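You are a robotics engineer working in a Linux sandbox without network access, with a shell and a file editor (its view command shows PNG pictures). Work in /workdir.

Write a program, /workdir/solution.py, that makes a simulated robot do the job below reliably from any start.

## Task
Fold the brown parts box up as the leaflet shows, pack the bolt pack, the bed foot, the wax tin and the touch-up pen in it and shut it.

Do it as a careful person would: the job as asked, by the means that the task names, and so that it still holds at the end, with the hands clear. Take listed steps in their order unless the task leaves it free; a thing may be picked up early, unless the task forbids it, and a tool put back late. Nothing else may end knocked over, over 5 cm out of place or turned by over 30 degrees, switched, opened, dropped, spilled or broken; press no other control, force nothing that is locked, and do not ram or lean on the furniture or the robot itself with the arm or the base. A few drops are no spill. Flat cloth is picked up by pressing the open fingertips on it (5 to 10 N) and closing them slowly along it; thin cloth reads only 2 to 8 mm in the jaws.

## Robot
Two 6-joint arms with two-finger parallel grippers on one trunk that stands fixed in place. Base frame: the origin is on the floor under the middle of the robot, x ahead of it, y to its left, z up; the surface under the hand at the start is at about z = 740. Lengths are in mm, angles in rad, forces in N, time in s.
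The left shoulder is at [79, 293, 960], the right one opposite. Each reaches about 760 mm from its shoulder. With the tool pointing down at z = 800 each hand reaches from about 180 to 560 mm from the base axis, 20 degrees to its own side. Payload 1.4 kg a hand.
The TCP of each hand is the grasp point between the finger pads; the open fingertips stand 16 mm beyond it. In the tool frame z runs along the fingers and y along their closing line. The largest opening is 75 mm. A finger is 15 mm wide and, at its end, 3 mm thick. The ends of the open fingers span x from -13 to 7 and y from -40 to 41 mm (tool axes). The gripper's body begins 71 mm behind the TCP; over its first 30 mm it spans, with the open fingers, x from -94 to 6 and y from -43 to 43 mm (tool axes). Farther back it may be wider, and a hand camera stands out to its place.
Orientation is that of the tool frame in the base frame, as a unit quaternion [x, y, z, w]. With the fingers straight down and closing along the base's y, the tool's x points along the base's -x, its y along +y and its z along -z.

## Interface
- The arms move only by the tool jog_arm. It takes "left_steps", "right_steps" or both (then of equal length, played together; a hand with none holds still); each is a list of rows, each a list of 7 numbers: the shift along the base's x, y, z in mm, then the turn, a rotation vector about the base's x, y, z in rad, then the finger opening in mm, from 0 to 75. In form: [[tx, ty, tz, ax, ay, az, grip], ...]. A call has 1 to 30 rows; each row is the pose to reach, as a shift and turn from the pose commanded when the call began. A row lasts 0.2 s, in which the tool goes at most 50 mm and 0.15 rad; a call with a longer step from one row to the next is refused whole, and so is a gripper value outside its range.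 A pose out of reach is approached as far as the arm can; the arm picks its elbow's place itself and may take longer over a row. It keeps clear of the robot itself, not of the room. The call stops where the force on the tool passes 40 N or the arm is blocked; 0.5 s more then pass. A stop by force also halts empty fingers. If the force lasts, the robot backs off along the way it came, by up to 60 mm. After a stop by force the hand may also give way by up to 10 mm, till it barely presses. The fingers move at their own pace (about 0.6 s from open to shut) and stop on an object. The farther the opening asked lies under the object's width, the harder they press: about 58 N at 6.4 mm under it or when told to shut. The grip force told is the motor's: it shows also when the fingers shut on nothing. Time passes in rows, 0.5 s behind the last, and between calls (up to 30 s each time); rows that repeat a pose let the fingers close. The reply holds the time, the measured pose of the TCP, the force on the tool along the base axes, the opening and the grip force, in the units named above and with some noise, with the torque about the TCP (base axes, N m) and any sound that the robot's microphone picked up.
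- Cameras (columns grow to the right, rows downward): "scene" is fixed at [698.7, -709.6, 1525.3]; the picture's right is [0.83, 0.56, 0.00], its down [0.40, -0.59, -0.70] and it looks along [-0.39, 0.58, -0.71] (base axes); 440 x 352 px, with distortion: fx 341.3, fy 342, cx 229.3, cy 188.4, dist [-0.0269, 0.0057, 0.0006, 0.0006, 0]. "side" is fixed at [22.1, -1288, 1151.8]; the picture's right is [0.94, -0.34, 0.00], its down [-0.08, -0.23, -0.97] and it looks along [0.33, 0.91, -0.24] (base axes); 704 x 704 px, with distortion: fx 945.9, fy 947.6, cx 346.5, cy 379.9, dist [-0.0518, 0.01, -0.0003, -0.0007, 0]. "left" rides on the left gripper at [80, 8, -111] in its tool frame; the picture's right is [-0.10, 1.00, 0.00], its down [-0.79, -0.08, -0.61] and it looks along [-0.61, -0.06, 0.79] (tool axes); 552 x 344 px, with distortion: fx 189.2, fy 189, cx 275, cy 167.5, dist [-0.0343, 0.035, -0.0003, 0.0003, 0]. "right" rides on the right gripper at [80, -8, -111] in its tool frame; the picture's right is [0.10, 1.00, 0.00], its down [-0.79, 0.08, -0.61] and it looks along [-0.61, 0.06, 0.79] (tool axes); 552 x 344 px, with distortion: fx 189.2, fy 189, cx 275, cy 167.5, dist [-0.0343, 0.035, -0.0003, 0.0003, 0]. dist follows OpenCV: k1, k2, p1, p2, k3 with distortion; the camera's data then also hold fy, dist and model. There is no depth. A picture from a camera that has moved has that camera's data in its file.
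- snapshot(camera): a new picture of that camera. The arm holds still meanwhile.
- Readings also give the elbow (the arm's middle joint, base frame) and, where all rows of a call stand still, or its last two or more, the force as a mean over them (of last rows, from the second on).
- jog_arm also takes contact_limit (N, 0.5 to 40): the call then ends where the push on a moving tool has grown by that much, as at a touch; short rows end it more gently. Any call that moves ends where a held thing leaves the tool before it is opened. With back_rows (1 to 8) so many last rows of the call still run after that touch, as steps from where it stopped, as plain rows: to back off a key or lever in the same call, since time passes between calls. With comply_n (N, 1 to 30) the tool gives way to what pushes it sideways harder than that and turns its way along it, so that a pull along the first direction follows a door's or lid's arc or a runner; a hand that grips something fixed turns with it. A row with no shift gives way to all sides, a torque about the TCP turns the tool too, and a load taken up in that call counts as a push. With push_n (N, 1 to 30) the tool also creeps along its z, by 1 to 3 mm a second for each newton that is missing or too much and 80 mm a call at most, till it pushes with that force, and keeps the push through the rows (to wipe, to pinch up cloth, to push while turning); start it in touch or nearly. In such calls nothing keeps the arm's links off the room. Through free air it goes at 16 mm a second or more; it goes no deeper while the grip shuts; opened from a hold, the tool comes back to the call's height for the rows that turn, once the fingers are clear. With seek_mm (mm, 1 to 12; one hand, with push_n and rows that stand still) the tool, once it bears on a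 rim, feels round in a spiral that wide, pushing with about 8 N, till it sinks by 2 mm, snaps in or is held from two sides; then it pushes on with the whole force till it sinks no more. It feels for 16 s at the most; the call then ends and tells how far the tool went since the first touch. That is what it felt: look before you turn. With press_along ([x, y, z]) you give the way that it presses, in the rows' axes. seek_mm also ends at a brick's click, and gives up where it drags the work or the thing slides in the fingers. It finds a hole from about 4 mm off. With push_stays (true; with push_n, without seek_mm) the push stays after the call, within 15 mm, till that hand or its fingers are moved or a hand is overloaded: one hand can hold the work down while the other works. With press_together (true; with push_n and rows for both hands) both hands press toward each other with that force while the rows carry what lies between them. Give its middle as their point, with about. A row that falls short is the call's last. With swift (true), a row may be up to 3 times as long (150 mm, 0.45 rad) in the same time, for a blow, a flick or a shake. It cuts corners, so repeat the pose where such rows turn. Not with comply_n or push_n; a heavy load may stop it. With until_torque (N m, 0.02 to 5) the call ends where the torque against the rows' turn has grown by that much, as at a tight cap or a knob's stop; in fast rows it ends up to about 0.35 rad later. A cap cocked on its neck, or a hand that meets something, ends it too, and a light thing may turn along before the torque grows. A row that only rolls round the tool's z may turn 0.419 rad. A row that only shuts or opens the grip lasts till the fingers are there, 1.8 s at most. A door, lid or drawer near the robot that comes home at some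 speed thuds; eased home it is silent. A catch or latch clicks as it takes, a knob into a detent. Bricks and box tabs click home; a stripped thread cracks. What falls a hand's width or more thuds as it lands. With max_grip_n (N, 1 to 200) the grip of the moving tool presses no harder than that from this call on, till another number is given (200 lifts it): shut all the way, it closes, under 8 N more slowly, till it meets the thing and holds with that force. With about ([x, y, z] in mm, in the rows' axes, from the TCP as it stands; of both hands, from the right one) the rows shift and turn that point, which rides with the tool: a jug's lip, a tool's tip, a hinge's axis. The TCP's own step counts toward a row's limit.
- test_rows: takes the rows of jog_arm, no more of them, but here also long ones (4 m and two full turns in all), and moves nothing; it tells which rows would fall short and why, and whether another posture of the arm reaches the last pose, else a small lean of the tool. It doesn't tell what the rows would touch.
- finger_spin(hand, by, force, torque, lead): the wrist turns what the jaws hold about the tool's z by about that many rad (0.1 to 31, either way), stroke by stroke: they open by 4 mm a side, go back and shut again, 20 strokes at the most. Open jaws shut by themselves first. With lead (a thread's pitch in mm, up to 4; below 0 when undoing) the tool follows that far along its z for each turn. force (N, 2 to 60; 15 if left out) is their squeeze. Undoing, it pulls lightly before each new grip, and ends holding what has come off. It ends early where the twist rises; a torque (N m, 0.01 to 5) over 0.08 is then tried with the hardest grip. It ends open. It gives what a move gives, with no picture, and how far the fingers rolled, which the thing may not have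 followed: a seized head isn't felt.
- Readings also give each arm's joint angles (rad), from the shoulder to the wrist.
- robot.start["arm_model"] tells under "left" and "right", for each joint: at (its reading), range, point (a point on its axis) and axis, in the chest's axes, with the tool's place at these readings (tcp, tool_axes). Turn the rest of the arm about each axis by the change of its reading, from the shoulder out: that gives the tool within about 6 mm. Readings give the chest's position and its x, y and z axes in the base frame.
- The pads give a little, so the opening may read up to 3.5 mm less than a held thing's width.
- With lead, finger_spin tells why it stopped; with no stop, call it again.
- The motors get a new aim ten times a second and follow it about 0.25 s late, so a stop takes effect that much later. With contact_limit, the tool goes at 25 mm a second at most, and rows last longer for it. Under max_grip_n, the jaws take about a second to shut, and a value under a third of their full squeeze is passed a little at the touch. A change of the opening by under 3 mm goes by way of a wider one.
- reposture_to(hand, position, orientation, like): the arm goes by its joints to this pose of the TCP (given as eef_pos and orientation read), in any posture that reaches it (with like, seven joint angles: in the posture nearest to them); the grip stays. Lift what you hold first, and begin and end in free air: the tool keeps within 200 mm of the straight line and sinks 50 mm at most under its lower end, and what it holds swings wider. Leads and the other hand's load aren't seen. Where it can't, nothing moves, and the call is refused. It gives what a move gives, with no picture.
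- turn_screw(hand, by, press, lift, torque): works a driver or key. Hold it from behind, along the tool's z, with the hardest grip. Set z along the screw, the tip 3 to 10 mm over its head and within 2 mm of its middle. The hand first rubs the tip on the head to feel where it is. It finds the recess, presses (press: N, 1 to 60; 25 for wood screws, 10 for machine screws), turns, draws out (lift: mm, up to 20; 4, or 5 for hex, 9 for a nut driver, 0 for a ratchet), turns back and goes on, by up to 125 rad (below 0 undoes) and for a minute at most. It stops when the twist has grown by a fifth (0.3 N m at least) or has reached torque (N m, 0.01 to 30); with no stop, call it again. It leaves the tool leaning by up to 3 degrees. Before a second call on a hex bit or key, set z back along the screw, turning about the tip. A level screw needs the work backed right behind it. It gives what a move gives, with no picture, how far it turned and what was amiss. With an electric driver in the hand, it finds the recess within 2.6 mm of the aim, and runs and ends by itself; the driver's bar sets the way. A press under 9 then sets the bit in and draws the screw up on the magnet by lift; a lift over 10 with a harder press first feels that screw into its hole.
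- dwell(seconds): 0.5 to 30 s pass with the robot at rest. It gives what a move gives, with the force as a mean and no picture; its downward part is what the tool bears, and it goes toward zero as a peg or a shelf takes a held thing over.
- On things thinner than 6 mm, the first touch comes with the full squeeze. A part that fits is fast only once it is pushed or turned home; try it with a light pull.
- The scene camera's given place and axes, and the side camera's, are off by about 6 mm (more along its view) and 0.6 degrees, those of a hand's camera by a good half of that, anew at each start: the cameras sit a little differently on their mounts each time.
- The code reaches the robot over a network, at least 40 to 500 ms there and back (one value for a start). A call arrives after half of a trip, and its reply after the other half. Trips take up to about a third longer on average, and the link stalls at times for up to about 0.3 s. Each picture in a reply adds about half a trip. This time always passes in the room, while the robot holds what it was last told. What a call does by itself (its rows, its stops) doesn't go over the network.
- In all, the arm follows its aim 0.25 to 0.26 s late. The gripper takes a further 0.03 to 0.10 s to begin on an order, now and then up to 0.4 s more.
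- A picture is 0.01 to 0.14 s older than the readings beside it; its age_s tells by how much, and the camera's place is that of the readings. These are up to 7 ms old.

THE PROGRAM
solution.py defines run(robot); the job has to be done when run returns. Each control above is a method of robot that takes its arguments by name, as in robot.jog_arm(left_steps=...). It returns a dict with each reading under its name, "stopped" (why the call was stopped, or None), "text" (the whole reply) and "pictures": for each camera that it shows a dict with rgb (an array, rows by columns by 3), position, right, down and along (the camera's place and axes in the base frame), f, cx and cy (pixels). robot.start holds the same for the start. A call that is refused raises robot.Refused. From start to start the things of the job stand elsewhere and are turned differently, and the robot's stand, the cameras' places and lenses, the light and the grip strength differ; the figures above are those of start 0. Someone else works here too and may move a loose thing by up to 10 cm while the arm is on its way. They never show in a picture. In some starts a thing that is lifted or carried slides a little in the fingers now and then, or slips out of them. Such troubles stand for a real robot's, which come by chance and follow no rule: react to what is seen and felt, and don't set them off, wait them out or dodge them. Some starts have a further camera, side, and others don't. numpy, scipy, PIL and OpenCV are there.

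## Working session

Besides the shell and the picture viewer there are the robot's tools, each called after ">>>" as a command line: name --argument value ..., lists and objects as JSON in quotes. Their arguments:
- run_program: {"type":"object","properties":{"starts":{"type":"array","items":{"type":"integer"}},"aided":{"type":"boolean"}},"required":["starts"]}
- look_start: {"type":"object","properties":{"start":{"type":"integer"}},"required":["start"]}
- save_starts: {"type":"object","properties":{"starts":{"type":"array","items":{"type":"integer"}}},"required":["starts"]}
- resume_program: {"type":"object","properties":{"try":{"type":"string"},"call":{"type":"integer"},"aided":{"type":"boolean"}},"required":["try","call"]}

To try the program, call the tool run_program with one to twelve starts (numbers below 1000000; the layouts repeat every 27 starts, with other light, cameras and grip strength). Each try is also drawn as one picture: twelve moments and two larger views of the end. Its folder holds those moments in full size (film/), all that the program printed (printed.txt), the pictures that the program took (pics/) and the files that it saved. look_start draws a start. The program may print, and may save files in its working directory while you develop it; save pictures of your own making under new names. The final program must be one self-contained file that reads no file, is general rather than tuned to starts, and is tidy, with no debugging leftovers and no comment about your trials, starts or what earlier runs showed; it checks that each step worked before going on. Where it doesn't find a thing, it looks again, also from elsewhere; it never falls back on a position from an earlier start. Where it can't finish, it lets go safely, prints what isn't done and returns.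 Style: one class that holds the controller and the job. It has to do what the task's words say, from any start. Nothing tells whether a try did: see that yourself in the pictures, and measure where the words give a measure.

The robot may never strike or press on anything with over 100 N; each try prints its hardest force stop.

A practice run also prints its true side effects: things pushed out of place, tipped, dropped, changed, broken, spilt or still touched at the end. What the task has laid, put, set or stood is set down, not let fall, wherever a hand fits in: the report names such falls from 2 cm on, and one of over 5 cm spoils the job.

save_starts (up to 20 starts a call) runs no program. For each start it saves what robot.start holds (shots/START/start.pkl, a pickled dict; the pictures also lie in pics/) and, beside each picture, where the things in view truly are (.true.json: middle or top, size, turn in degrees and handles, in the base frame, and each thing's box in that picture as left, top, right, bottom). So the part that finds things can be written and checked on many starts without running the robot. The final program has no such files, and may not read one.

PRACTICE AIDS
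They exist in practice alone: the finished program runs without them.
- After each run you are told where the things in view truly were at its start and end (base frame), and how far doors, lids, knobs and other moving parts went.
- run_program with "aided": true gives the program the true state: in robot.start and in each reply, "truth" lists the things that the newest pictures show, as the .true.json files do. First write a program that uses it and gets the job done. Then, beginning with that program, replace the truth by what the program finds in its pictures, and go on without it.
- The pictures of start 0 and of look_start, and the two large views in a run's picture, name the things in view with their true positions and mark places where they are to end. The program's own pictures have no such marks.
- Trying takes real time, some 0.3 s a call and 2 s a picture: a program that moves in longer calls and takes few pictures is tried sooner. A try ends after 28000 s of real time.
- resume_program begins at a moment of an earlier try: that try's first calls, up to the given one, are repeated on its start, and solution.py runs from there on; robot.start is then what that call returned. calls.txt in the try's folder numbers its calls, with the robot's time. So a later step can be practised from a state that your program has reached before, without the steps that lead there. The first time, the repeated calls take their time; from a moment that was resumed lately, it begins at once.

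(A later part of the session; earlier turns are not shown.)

```bash
cd /workdir; ls; wc src/*
```

```text
__pycache__
cal1.py
cal2.py
cal3.py
cal4.py
cal5.pkl
cl.py
d1.py
dry.py
dryall.sh
e.py
e1.py
e2.py
e3.py
e4.py
e5.py
e6.py
e7.py
e7b.py
e8.py
e9.py
final.py
last.sh
lg.sh
lint.py
mk.sh
pics
pics.sh
pn.py
raw.py
runs
shots
sm.py
solution.py
src
src_55
src_66
src_85
start0
sub.py
t1.py
t10.py
t11.py
t12.py
t13.py
t14.py
t15.py
t2.py
t20.py
t21.py
t22.py
t23.py
t24.py
t25.py
t26.py
t27.py
t28.py
t29.py
t3.py
t30.py
t31.py
t32.py
t33.py
t34.py
t35.py
t36.py
t37.py
t38.py
t39.py
t4.py
t40.py
t41.py
t42.py
t43.py
t44.py
t45.py
t46.py
t47.py
t48.py
t5.py
t6.py
t7.py
t8.py
t9.py
templ.npy
util.py
v
x.py
x1.py
x10.py
x11_raise.py
x12_shut.py
x13_tuck.py
x14.py
x2.py
x3.py
x4.py
x5.py
x6.py
x7.py
x8.py
x87.py
x9.py
x_far.py
   254   1495   9864 src/base.py
   168   1230   8687 src/box.py
   301   1724  15159 src/core.py
   101    499   7030 src/dev.py
    95    470   6425 src/exp.py
   201   1232  10720 src/s1_find.py
   519   3606  29095 src/s2_fold.py
   215   1290  11125 src/s3_lid.py
   198   1255  10715 src/s4_pack.py
   200    953   9175 src/s5_main.py
   176   1258   9129 src/things.py
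   117    781   6057 src/view.py
  2545  15793 133181 total
```

```bash
cd /workdir; cat src/s3_lid.py
```

```text
    def press_home(self):
        """Press on the front wall's ridge until the inner wall's tabs click into the base."""
        h = self.front_hand
        for along in (0, 45, -45):
            place = apply(self.box, (along, -92.5, 56))
            R = self.stance(h, self.fingertip(h, Z, (0.1, 0), (0, 1))[:3, :3], lambda R: (
                (withdrawn(tip_at(R, place), by), 0, self.maps(), -14 * Z, ()) for by in (0, 40)), alone=True)
            T = tip_at(R, place)
            self.approach(h, withdrawn(T, 35), 0)
            self.confirm(h)
            self.enter(h, T, 12)
            for press in (4, 9, 15):
                self.move({h: self.arm[h].loaded(shifted(T, -3 * Z), (0, 0, 16), -press * Z)}, speed=5)
            self.dbg('ridge',h)
            self.move({h: [T, withdrawn(T, 40)]})
            if self.clicks >= 2:
                return

    def lock_front(self, h):
        """Roll the inner wall over until both tabs have clicked. If it is down already, pressing on it may do."""
        if self.attempt:
            self.rest_both()
            self.observe(*LINKED["top"])
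        if self.angles["front"] > 78:
            self.angles.update(TRAY)
            self.press_home()
        if self.clicks < 2:
            self.roll_over(h)

    # The lid

    def hold_front(self, grasp, then=()):
        """Pinch the finished front wall."""
        h = self.front_hand
        self.approach(h, withdrawn(grasp, 55), 44, then)
        self.confirm(h)
        self.enter(h, grasp, 38)
        self.settle(h, grasp)
        if not 4 < self.fingers(h, 0) < 14:
            raise Failed("the fingers missed the front wall")

    def front_grasp(self, along, leans, tilts=(0,)):
        foot, axis, _ = self.crease("front")
        for lean in leans:
            grasp = self.box @ tool((lean, 0, -1), -X, (along, -93, 26))
            if all(self.workable(self.front_hand, about(foot, axis, -tilt) @ withdrawn(grasp, by), 8,
                                 self.maps(about(foot, axis, -tilt) @ self.box), -Z, ("side-", "top", "front", "inner",
                                                                                     "front ear+", "front ear-"))
                   for tilt, by in [(0, 55)] + [(tilt, 0) for tilt in tilts]):
                return grasp
        raise Cramped("the front wall is out of reach")

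    def on_lid(self, R, spot, box, back, lid, push=0, off=0):
        """The stand of a fingertip that pushes on the lid from outside."""
        maps = self.maps(box, back=back, lid=lid)
        normal = maps["lid"][:3, 2]
        T = shifted(self.touching("lid", R, spot, maps["lid"]), -off * normal)
        return T, 0, {name: shifted(M, 5 * normal) for name, M in maps.items()}, push * normal, ()

    def raise_back(self):
        """Tip the tray up by its front wall, put a fingertip under the lid and lay the tray down against it."""
        h, o, box = self.lid_hand, self.front_hand, self.box
        foot, axis, _ = self.crease("front")
        grasp = self.front_grasp(-20, (0.35, 0.2, 0.5, 0, 0.7), (0, 25, 50))

        def tipped(T, tilt):
            return about(foot, axis, -tilt) @ T

        def stand(R, tilt, *state):
            return self.on_lid(R, (0, 170 + tilt / 5), tipped(box, tilt), *state)
        way = [(50, 0, 0, 0, 22), (50, 10, 3, 2), *((tilt, 62 - tilt, 4, 4.5) for tilt in (38, 25, 12, 0)),
               (0, 75, 5, 5), (0, 90, 8, 5.5), (0, 90, 15, 8)]
        R = self.stance(h, self.fingertip(h, Z, (0.3, -1.6), (0, -1))[:3, :3],
                        lambda R: (stand(R, *step) for step in way[::2]), [grasp], alone=True)
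        first = withdrawn(stand(R, *way[0])[0], 25)
        self.rest(o, [first], only_if_needed=True)
        self.stand_by(h, [self.maps(tipped(box, tilt)) for tilt in (0, 15, 30, 40, 50)])
        self.hold_front(grasp)
        self.move({o: [tipped(grasp, tilt) for tilt in range(10, 51, 10)]})
        self.dbg('tipped','scene')
        try:
            self.travel(h, first, 0, self.maps(tipped(box, 47)))
        except Failed:
            self.move({o: [tipped(grasp, tilt) for tilt in range(40, -1, -10)]})
            raise
        for step in way:
            T, _, _, force, _ = stand(R, *step)
            self.move({h: self.arm[h].loaded(T, (0, 0, 16), force),
                       o: self.arm[o].loaded(tipped(grasp, step[0]), (0, 0, 0), -force - 2 * Z, 100 * step[3] * axis)})
        self.wait(HOLD)
        self.dbg('raised',o)
        self.move({h: [stand(R, 0, back, 10)[0] for back in (80, 65, 50, 40)]})
        self.move({h: withdrawn(self.at(h), 40)})
        self.fingers(o, 40)
        self.move({o: withdrawn(grasp, 55)})
        self.angles.update(back=42, lid=15)

    def stand_by(self, h, states):
        """Take a hand to the nearest place that is clear of the box in all of these states."""
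        o = other_hand(h)
        other, side = self.arm[o].balls(self.at(o), 75), 1 if h == "left" else -1
        places = [self.fingertip(h, (x, side * y, z), lean, (-1, 0)) for y, x, z, lean in
                  product((330, 390, 450), (300, 240, 200), (900, 950), ((0.3, -0.4), (0, 0)))]
        rooms = [min(20, *(self.room(h, T, 0, maps, other) for maps in states)) for T in places]
        self.travel(h, places[np.argmax(rooms)], 0)

    def shut(self):
        """Push the lid over while the other hand holds the tray, tuck its flap in and press it down."""
        h, o, box, axis = self.lid_hand, self.front_hand, self.box, self.crease("back")[1]

        def stand(R, back, lid, *push):
            return self.on_lid(rot(axis, (back + lid - 60) / 2.6) @ R, (-20, 250), box, back, lid, *push)

        def pushing(back, lid, force, off=0):
            T, _, _, along, _ = stand(R, back, lid, force, off)
            return self.arm[h].loaded(T, (0, 0, 16), along if back + lid < 120 else -force * Z)

        def push_through(*steps):
            for back, lid, force in steps:
                if back + lid > self.angles["back"] + self.angles["lid"]:
                    self.move({h: pushing(back, lid, force)}, speed=12)
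                    self.angles.update(back=back, lid=lid - 3)
        first = self.angles["back"], self.angles["lid"], 0, 12
        R = self.stance(h, self.fingertip(h, Z, (0.3, -1.9), (-1, -0.5))[:3, :3], lambda R: (
            stand(R, *step) for step in (first, (75, 22, 3), (88, 38, 4), (90, 90, 10))), alone=True)
        self.fingers(h, 0)
        self.approach(h, withdrawn(stand(R, *first)[0], 25), 0)
        if sum(first[:2]) < 118:
            grasp = self.front_grasp(-45, (0.6, 0.45, 0.75, 0.3))
            self.hold_front(grasp)
            self.move({o: self.arm[o].loaded(grasp, (0, 0, 0), 2 * box[:3, 1] - 3 * Z)})
            self.move({h: pushing(*first)}, speed=12)
            push_through((60, 20, 2), (75, 22, 3), (86, 28, 3), (88, 38, 4))
            self.dbg('half',o)
            self.fingers(o, 24)
            away = [withdrawn(about(grasp[:3, 3], axis, turn) @ grasp, by) for turn, by in ((12, 40), (20, 55))]
            self.move({o: [away[0], shifted(away[1], -100 * box[:3, 1])]}, {o: [24, 75]})
            if self.attempt:
                self.guide_wing(pushing(88, 54, 4))
        push_through((88, 50, 4))
        if self.glance("lid") < 0.6 or (inv(box) @ self.box)[1, 3] < -12:
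            self.move({h: [pushing(*step, 0, 8) for step in ((88, 38), (75, 22), (45, 15))]})
            self.angles.update(back=44, lid=16)
            raise Failed("the lid has caught on something")
        box = self.box
        for push in (2.5, 3.5, 4.5):
            if sum(first[:2]) > 169 or self.tuck(lambda lid: pushing(90, lid, 3), push):
                break
        self.move({h: [shifted(pushing(90, 90, force), -8 * box[:3, 1]) for force in (5, 12)]}, speed=8)
        self.wait(30)
        self.dbg('pressed',o)
        self.move({h: [shifted(self.at(h), by) for by in (0 * Z, 20 * Z, 70 * Z + 30 * box[:3, 1])]}, speed=8)
        self.angles.update(back=89, lid=90, flap=89)
        self.rest_both()
        self.wait(10)

    def guide_wing(self, lowered):
        """Hold the near wing in with a fingertip while the lid comes down, so that it passes inside the side wall."""
        h, o = self.lid_hand, self.front_hand

        def stand(R, lid, wing, off=0):
            maps = self.maps(**{"back": 90, "lid": lid, "wing-": wing})
            inward = maps["wing-"][:3, 2]
            return shifted(self.touching("wing-", R, (-114, 262), maps["wing-"]), -off * inward), 0, maps, inward, ()

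        def holding(lid):
            T, _, _, inward, _ = stand(R, lid, 98)
            return self.arm[o].loaded(T, (0, 0, 16), 2 * inward)
        R = self.stance(o, self.fingertip(o, Z, (0.8, -0.6), (-1, 0.5))[:3, :3], lambda R: (
            stand(R, *step) for step in ((35, 80, 22), (35, 90), (52, 90), (52, 90, 22))), [lowered])
        self.travel(o, stand(R, 35, 80, 22)[0], 0)
        self.move({o: holding(35)}, speed=6)
        self.dbg('guide in',o)
        self.move({o: holding(51), h: lowered}, speed=6)
        self.dbg('guide down',o)
        self.move({o: stand(R, 52, 90, 22)[0]})
        self.angles.update(back=90, lid=51)

    def feel_lid(self):
        """Tell the angle of the half-shut lid by the fingertip that holds it down."""
        balls = self.arm[self.lid_hand].balls(self.at(self.lid_hand), 0)
        touched = [lid for lid in np.arange(50, 92, 0.5)
                   if panel_gap(balls, self.maps(back=90, lid=lid)["lid"], "lid").min() < 0]
        self.angles.update(back=90, lid=max(touched, default=50))
        return self.angles["lid"]

    def tuck(self, pushing, push):
        """Stop the lid just short of the front wall, push its flap in and lead it down. Tells whether it went in."""
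        h, o, inward = self.lid_hand, self.front_hand, self.box[:3, 1]

        def finger(y, z, force=0):
            T = self.box @ tool((0.2, 1.3, -1), (-1, 1, 1), (0, y, z))
            return self.arm[o].loaded(T, (0, 0, 16), force * inward)
        lag = 0
        for lid in (60, 66, 70, 72):
            aim = lid + lag
            self.move({h: pushing(aim)}, speed=8)
            lag = np.clip(aim - self.feel_lid(), -4, 6)
        self.glance()
        height = apply(inv(self.box) @ self.maps(lid=self.feel_lid())["lid"], PANELS["flap"][1])[2] - 26
        self.travel(o, withdrawn(finger(-112, height), 30), 0)
        self.move({o: finger(-112, height)})
        self.settle(o, finger(-112, height))
        self.dbg(f'tuck ready {self.feel_lid()} lag {lag}',o)
        self.move({o: finger(-81, height, push), h: shifted(pushing(aim), -7 * inward)}, speed=5)
        self.dbg(f'tuck pushed {self.feel_lid()}',o)
        lowering = [shifted(pushing(lid + lag), -8 * inward) for lid in (79, 83)]
        self.move({o: finger(-81, 61, push), h: lowering}, speed=3)
        self.feel_lid()
        self.glance()
        inside = apply(inv(self.box) @ self.at(o), (0, 0, 16))[1] > -88.5 and self.feel_lid() > 77
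        self.dbg(f'tuck down {self.feel_lid()} {inside}',o)
        self.move({o: withdrawn(finger(-112, 68), 60)}, speed=12)
        return inside
```

```bash
cd /workdir; cat src/s5_main.py; cat src/box.py
```

```text
    # The job

    def draw_back(self, h):
        """Ease off, open the fingers a little and draw a hand back from whatever it touches."""
        for _ in range(2):
            T, opening = self.at(h), self.opening(h)
            balls = self.arm[h].balls(T, opening)
            if lowest(balls) > 32 and (self.box is None or box_gap(balls, self.maps()) > 14):
                return
            with suppress(Failed):
                self.move({h: T}, {h: min(opening + 20, 75) * (opening > 1)}, hold=1)
                self.move({h: [withdrawn(T, 35), shifted(withdrawn(T, 55), 15 * Z)]}, speed=12)

    def let_go(self):
        for h in sorted(HANDS, key=lambda h: self.opening(h) < 1):
            self.draw_back(h)

    def achieve(self, what, done, step, *args, watch=None, tries=5):
        """Repeat a step until it has had its effect, looking at the watched creases after each go."""
        for attempt in range(tries):
            if done():
                return
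            self.attempt = attempt
            self.mark(what)
            try:
                step(self, *args)
            except Failed as trouble:
                self.pr(f"{what}: {trouble}")
                print(f"Trouble in {what}: {trouble}.")
                self.let_go()
                self.observe(*watch or ())
                if isinstance(trouble, Cramped) and watch:
                    self.make_room(step, *args)
            else:
                if watch is not None:
                    self.observe(*watch)
        if not done():
            raise Unfinished(what)

    def make_room(self, step, *args):
        """Take the hands back, and slide the box to the nearest pose at which a rehearsal of a step goes through."""
        def works(box):
            with suppress(Failed):
                if box is self.box or box[0, 3] > self.edge + 50 and self.box_clearance(box) > 0:
                    step(Rehearsal(self, box), *args)
                    return True
            return False
        self.rest_both()
        if works(self.box):
            return
        shifts = np.array(list(product((0, -25, 25, -50, 38), (0, -40, 40), [0], [0], [0], (0, -10, 10))))
        tight = []
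        for shift in sorted(shifts, key=lambda shift: np.linalg.norm(shift * (1, 0.7, 0, 0, 0, 3))):
            if works(twisted(self.box, shift)):
                if works(twisted(self.box, 0.7 * shift)):
                    return self.move_box(twisted(self.box, shift), 9)
                tight.append(twisted(self.box, shift))
        if tight:
            self.move_box(tight[0], 6)

    def work_pose(self, x, y, turn, behind, inset, far_side=90):
        """The pose nearest to a liked one at which the blank is clear of the leaflet and the wall."""
        T = frame(rot(Z, turn), (max(x, self.edge + inset), y, TABLE))
        if self.front_hand == "left":
            T = np.diag([1, -1, 1, 1]) @ T
        else:
            T[1, 3] = min(y, self.wall - behind)
        rim = placed(fold(np.eye(4), {"side+": far_side}), RIM_PANEL, RIM)
        while self.leaflet_gap(np.c_[apply(T, rim), np.full(len(RIM), 8)]) < 0:
            T[0, 3] -= 5
        return T

    def move_box(self, goal, within=16):
        """Slide the box to a pose, or as near to it as it will go."""
        def there():
            miss = twist_to(self.box, goal)
            return np.linalg.norm(miss[:2]) < within and abs(miss[5]) < 4.5
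        with suppress(Unfinished):
            self.achieve("sliding the box", there, Job.slide, goal, watch=(), tries=6)

    def bend_to(self, what, names, enough, step, *args, tries=5):
        """Repeat a step until some creases together stay bent by enough."""
        self.achieve(what, lambda: sum(self.angles[name] for name in names) > enough, step, *args, tries=tries,
                     watch=LINKED.get(names[0], names))

    def turn_ears(self, turns, enough, h, spot):
        self.pin(other_hand(h), spot, press=14)
        for name, goal in [turn for turn in turns if self.angles[turn[0]] < enough]:
            self.glance()
            self.turn_ear(name, h, goal)
        self.unpin(other_hand(h))

    def prepare(self):
        self.poses = {name: self.work_pose(*liked) for name, liked in WORK.items()}
        self.pr('edge',self.edge,'wall',self.wall,'leaflet',fmt(self.leaflet[:2,3]),[fmt(T[:2,3]) for T in self.poses.values()],[(n,self.terr(n)) for n in self.items])
        self.clear_table()

    def fold_sides(self):
        for name in ("side+", "side-"):
            ear = HANDLES[name]
            for _ in range(5):
                if self.angles[name] < 25 and self.angles[ear] < 24:
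                    self.move_box(self.poses[name], 16 if self.poses[name][0, 3] > 400 else 9)
                    self.bend_to(f"lifting the {ear}", [ear], 24, Job.pry, ear, tries=9)
                with suppress(Unfinished):
                    self.bend_to(f"folding the {name}", [name], 77, Job.bend, name, tries=2)
            self.bend_to(f"folding the {name}", [name], 77, Job.bend, name, tries=1)

    def fold_ears(self):
        """Turn the ears in; the far back ear twice, since the back wall jams on an ear that is short of square."""
        self.move_box(self.poses["front"])
        front = [("front ear+", 138), ("front ear-", 138)]
        back = [("back ear+", 160), ("back ear+", 160), ("back ear-", 150)]
        for turns, enough, h, spot in ((front, 68, self.front_hand, (-10, 260)), (back, 77, self.lid_hand, (0, -122))):
            ears = list(dict(turns))
            self.achieve("turning the ears in", lambda: all(self.angles[name] >= enough for name in ears),
                         Job.turn_ears, turns, enough, h, spot, watch=ears, tries=6)

    def fold_front(self):
        h = self.front_hand
        self.move_box(self.poses["front"])
        self.bend_to("raising the front wall", ["front"], 18, Job.lift_front, h)
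        self.bend_to("creasing the front wall's top", ["top", "inner"], 45, Job.crease_top, h)
        self.achieve("locking the inner wall", lambda: self.clicks >= 2, Job.lock_front, h,
                     watch=LINKED["top"], tries=7)
        self.locked = True
        self.angles.update(TRAY)

    def fold_lid(self):
        """Fold the wings and the flap to just short of square, so that they will pass the walls and yet rub on them."""
        self.move_box(self.poses["lid"])
        for name, liked in (("wing+", 84.5), ("wing-", 84.5), ("flap", 82)):
            self.bend_to(f"folding the {name}", [name], 60, Job.bend, name)
            self.angles[name] = min(self.angles[name], self.kept[name])
            with suppress(Unfinished):
                self.bend_to(f"sharpening the {name}", [name], liked, Job.sharpen, name, tries=3)
            self.bend_to(f"sharpening the {name}", [name], 77, Job.sharpen, name, tries=3)

    def fold_back(self):
        self.move_box(self.poses["back"])
        self.bend_to("raising the back wall", ["back"], 30, Job.raise_back)

    def pack_all(self):
        for name in SHAPES:
            self.achieve(f"packing the {name}", lambda: name in self.packed, Job.pack, name, tries=8)

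    def shut_lid(self):
        self.rest_both()
        self.observe("back", "lid")
        self.bend_to("shutting the lid", ["back", "lid"], 173, Job.shut, tries=4)
        views = self.look(*self.fixed, *HANDS)
        if self.agreement(views, flap=28) > self.agreement(views) + 20:
            raise Unfinished("the lid's flap sticks out")

    def stages(self):
        return {"looking at the table": self.survey, "making room for the blank": self.prepare,
                "folding the sides up": self.fold_sides, "turning the ears in": self.fold_ears,
                "folding the front wall": self.fold_front, "folding the lid's wings and flap": self.fold_lid,
                "raising the back wall": self.fold_back, "packing": self.pack_all, "shutting the lid": self.shut_lid}

    def run(self):
        """Go through the stages in order; if one cannot be finished, let go and tell what is left."""
        left = self.stages()
        try:
            for name, stage in self.stages().items():
                stage()
                del left[name]
        except (Failed, Unfinished) as trouble:
            self.let_go()
            self.rest_both()
            print(f"Gave up ({trouble}). Not done: {', '.join(left)}.")


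class Rehearsal(Job):
    """A copy of the job that moves nothing; it tells whether the hands would have room for a step."""

    def __init__(self, job, box):
        self.__dict__.update({key: copy(value) for key, value in vars(job).items() if key != "robot"}, box=box)

    def read(self, h):
        return self.aim[h]

    def opening(self, h):
        return max(self.grip[h], 5)

    def move(self, paths, grip=None, **_):
        self.aim.update({h: self.corrected(h, T, -1)
                         for h, path in paths.items() for T in np.reshape(path, (-1, 4, 4))})
        self.grip.update({h: np.ravel(opening)[-1] for h, opening in (grip or {}).items()})

    def glance(self, *_, **__):
        return 1

    wait = confirm = glance
    pr = dbg = glance


def run(robot):
    Job(robot).run()


def mirrored(outline):
    return [(-x, y) for x, y in outline[::-1]]


def whole(half):
    return half + mirrored(half)


def blank_panels():
    """Each panel of the flat blank: the panel it hangs on, a point of its crease, the way it points, its outline.

    The origin is the middle of the base, x runs across the blank and y towards the lid.
    """
    panels = {
        "base": (None, (0, 0), Y, whole([(91.5, -96.5), (91.5, 96.7)])),
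        "front": ("base", (0, -96.5), -Y, whole([(93, -147.4), (93, -96.5)])),
        "top": ("front", (0, -147.4), -Y, whole([(89.5, -154.3), (89.5, -147.4)])),
        "inner": ("top", (0, -154.3), -Y, whole([(86.5, -201.7), (89.5, -154.3)])),
        "back": ("base", (0, 96.7), Y, whole([(91.5, 96.7), (91.5, 147.6)])),
        "lid": ("back", (0, 147.6), Y, whole([(87, 147.6), (87, 330.7)])),
        "flap": ("lid", (0, 330.7), Y, whole([(82, 330.7), (71.5, 372.7)])),
    }
    for s, mark in ((1, "+"), (-1, "-")):
        for name, parent, (x, y), way, outline in (
                ("side", "base", (91.5, 0), s * X, [(91.5, -93.2), (143, -93.2), (143, 93.2), (91.5, 93.2)]),
                ("front ear", "side" + mark, (118, -93.2), -Y,
                 [(95, -151.8), (132, -151.8), (141.5, -133), (141.5, -93.2), (95, -93.2)]),
                ("back ear", "side" + mark, (118, 93.2), Y,
                 [(95, 93.2), (141.5, 93.2), (141.5, 131), (132, 150.4), (95, 150.4)]),
                ("wing", "lid", (87, 240), s * X,
                 [(87, 153), (104, 161.5), (118, 177), (130.5, 199), (130.5, 307), (87, 323)])):
            panels[name + mark] = (parent, (s * x, y), way, outline if s > 0 else mirrored(outline))
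    return {name: (parent, np.array([*point, 1.5]), way, np.array(outline, float))
            for name, (parent, point, way, outline) in panels.items()}


PANELS = blank_panels()
WIDTH = {name: np.max((outline - point[:2]) @ way[:2]) for name, (_, point, way, outline) in PANELS.items()}
WORK = {"side+": (405, -90, 15, 440, 60, 0), "side-": (405, -90, 15, 440, 105), "front": (395, -15, 0, 440, 65),
        "lid": (400, -175, 0, 520, 70), "back": (385, -25, 0, 490, 70)}
PLACES = {"wing-": (12, -15, 40), "wing+": (-12, 15, -40), "front ear+": (4,), "front ear-": (-4,), "inner": (0,),
          "front": (20, 0, 45)}
HANDLES = {"side+": "front ear+", "side-": "front ear-", "inner": "side+"}
TILTS = [(25, -55), (35, -55), (15, -55), (25, -45), (35, -45), (15, -45), (45, -50), (8, -45)]
LINKED = {**{name: [name, ear] for name, ear in HANDLES.items()}, "back": ["back", "lid"],
          **dict.fromkeys(("front", "top"), ["front", "top", "inner"])}
LANDING = {"inner": -45}
TRAY = {"side+": 89, "side-": 89, "front ear+": 90, "front ear-": 90, "front": 89.5, "top": 88, "inner": 92}
CURLS = [{"front": front, "top": top, "inner": inner} for front in range(26, 91, 8)
         for top, inner in ((44, 6), (56, 10), (56, 30), (60, 55), (76, 16), (96, 22), (96, 50))]
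STOPS = {"back": 91, "lid": 93, "front": 92}
WALL = ("front", "top", "inner", "front ear+", "front ear-")


def fold(pose, angles):
    """For each panel, the map from its place in the flat blank to its place in the room."""
    maps = {None: pose}
    for name, (parent, point, way, _) in PANELS.items():
        angle = angles.get(name, 0)
        maps[name] = maps[parent] @ about(point, (way[1], -way[0], 0), angle) if angle else maps[parent]
    return maps


def panel_gap(balls, T, name):
    """Clearance between spheres and a panel that lies at T."""
    p = apply(inv(T), balls[:, :3])
    a = PANELS[name][3]
    edge, d = np.roll(a, -1, 0) - a, p[:, None, :2] - a
    along = np.clip((d * edge).sum(2) / (edge * edge).sum(1), 0, 1)
    aside = np.linalg.norm(d - along[..., None] * edge, axis=2).min(1)
    inside = (edge[:, 0] * d[..., 1] > edge[:, 1] * d[..., 0]).all(1)
    return np.hypot(np.where(inside, 0, aside), p[:, 2] - 1.5) - 1.5 - balls[:, 3]


def box_distance(beyond):
    """Signed distances from a block, given how far the points lie beyond its faces along each axis."""
    return np.linalg.norm(np.maximum(beyond, 0), axis=1) + np.minimum(beyond.max(1), 0)


def stand_gap(balls):
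    """Clearance between spheres and the robot's own stand."""
    return np.min(box_distance(balls[:, [0, 2]] - (156, 864)) - balls[:, 3])


def panel_hits(T, name, origin, targets):
    """Where, as a share of the way to each target, the rays from an origin pass through a panel; inf if they miss."""
    o, p = apply(inv(T), origin), apply(inv(T), targets)
    share = (1.5 - o[2]) / (p[:, 2] - o[2] + 1e-9)
    a = PANELS[name][3]
    edge, d = np.roll(a, -1, 0) - a, (o[:2] + share[:, None] * (p[:, :2] - o[:2]))[:, None] - a
    inside = (edge[:, 0] * d[..., 1] >= edge[:, 1] * d[..., 0]).all(1)
    return np.where(inside & (share > 0), share, np.inf)


def rim_points():
    """Points along the edges of all panels, each crease taken once: the panel, the place, the edge's direction."""
    rims = []
    for index, (parent, _, _, outline) in enumerate(PANELS.values()):
        points, ways = along_line(np.c_[np.vstack([outline, outline[:1]]), np.full(len(outline) + 1, 1.5)], 9)
        if parent:
            keep = np.isinf(panel_hits(np.eye(4), parent, 1e5 * Z, points + 0.5 * np.cross(ways, Z)))
            points, ways = points[keep], ways[keep]
        rims.append((np.full(len(points), index), points, ways))
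    return [np.concatenate(part) for part in zip(*rims)]


RIM_PANEL, RIM, RIM_WAY = rim_points()
RIM_OUT = np.cross(RIM_WAY, Z)


def placed(maps, panel, points):
    """Points of the flat blank, each on its panel (by number), in the room."""
    T = np.array([maps[name] for name in PANELS])[panel]
    return np.einsum("nij,nj->ni", T[:, :3, :3], points) + T[:, :3, 3]


def card_edges(view, camera, maps, reach):
    """Look for the edges of the card near where a guess puts them, up to reach (mm) away.

    Gives the number of each point of RIM that is in sight, its place on the blank, the pixel where it was found,
    the edge's normal in the picture and a weight, which is negative where nothing was found.
    """
    eye = camera[:3, 3]
    middle = placed(maps, RIM_PANEL, RIM)
    way = placed(maps, RIM_PANEL, RIM + RIM_WAY) - middle
    out = placed(maps, RIM_PANEL, RIM + RIM_OUT) - middle
    up = placed(maps, RIM_PANEL, RIM + Z) - middle
    pixel = np.linalg.norm(middle - eye, axis=1, keepdims=True) / view.focal[0]
    aside = unit(np.cross(way, middle - eye))
    aside *= np.where((aside * out).sum(1, keepdims=True) < 0, -1, 1)
    face = np.where((aside * up).sum(1, keepdims=True) < 0, -1.5, 1.5)
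    corner = middle + face * up

    def first_hit(targets, skip_own):
        return np.min([np.where(skip_own & (RIM_PANEL == i), np.inf, panel_hits(maps[name], name, eye, targets))
                       for i, name in enumerate(PANELS)], 0)
    outer = np.minimum(first_hit(corner + (2 * pixel + 1) * aside, False),
                       first_hit(corner + (3 * pixel + 4) * aside, False))
    seen = (first_hit(middle - out, True) > 0.995) & (outer > 0.96)
    rim = np.isinf(outer)
    seen &= rim | (abs((aside * out).sum(1)) > 0.2)
    flat = RIM + np.where(rim[:, None], face, 0) * Z
    points = np.where(rim[:, None], corner, middle)
    pixels = view.project(points, camera)
    seen &= view.shows(pixels, 5) & (view.sample(view.hidden, pixels[None])[0] == 0)
    index = np.flatnonzero(seen)
    if not len(index):
        return index, flat[index], pixels[index], pixels[index], np.zeros(0)
    span = np.clip(reach[index, None] / pixel[index], 2, 26)
    lines, normals, offsets = view.across(points[index], way[index], (points - aside)[index], span.max() + 2, camera)
    sideways = 1.5 * normals[:, None, ::-1] * (1, -1)
    profile = np.mean([view.sample(view.traits, lines + k * sideways) for k in (-1, 0, 1)], 0)
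    before, at, after = profile[:, :-12], profile[:, 6:-6], profile[:, 12:]
    lines, offsets = lines[:, 6:-6], offsets[6:-6]
    browner = (before - after)[..., 0] / 0.12
    valley = (np.minimum(before, after) - at)[..., 1]
    shade = (abs(before - after)[..., 1] / 0.06 + np.maximum(valley, 0) / 0.02) * (browner < 2)
    score = np.where(rim[index, None], browner, shade) * (abs(offsets) <= span) * (view.sample(view.hidden, lines) == 0)
    best = (score / (1 + (offsets / span) ** 2)).argmax(1)
    rows = np.arange(len(index))
    found = (score[rows, best] > 1) & (abs(offsets[best]) < span[:, 0] - 0.2)
    return index, flat[index], lines[rows, best], normals, np.where(found, 1, -1) * np.where(rim[index], 1, 0.5)


def box_gap(balls, maps):
    return min(panel_gap(balls, maps[name], name).min() for name in PANELS)
```

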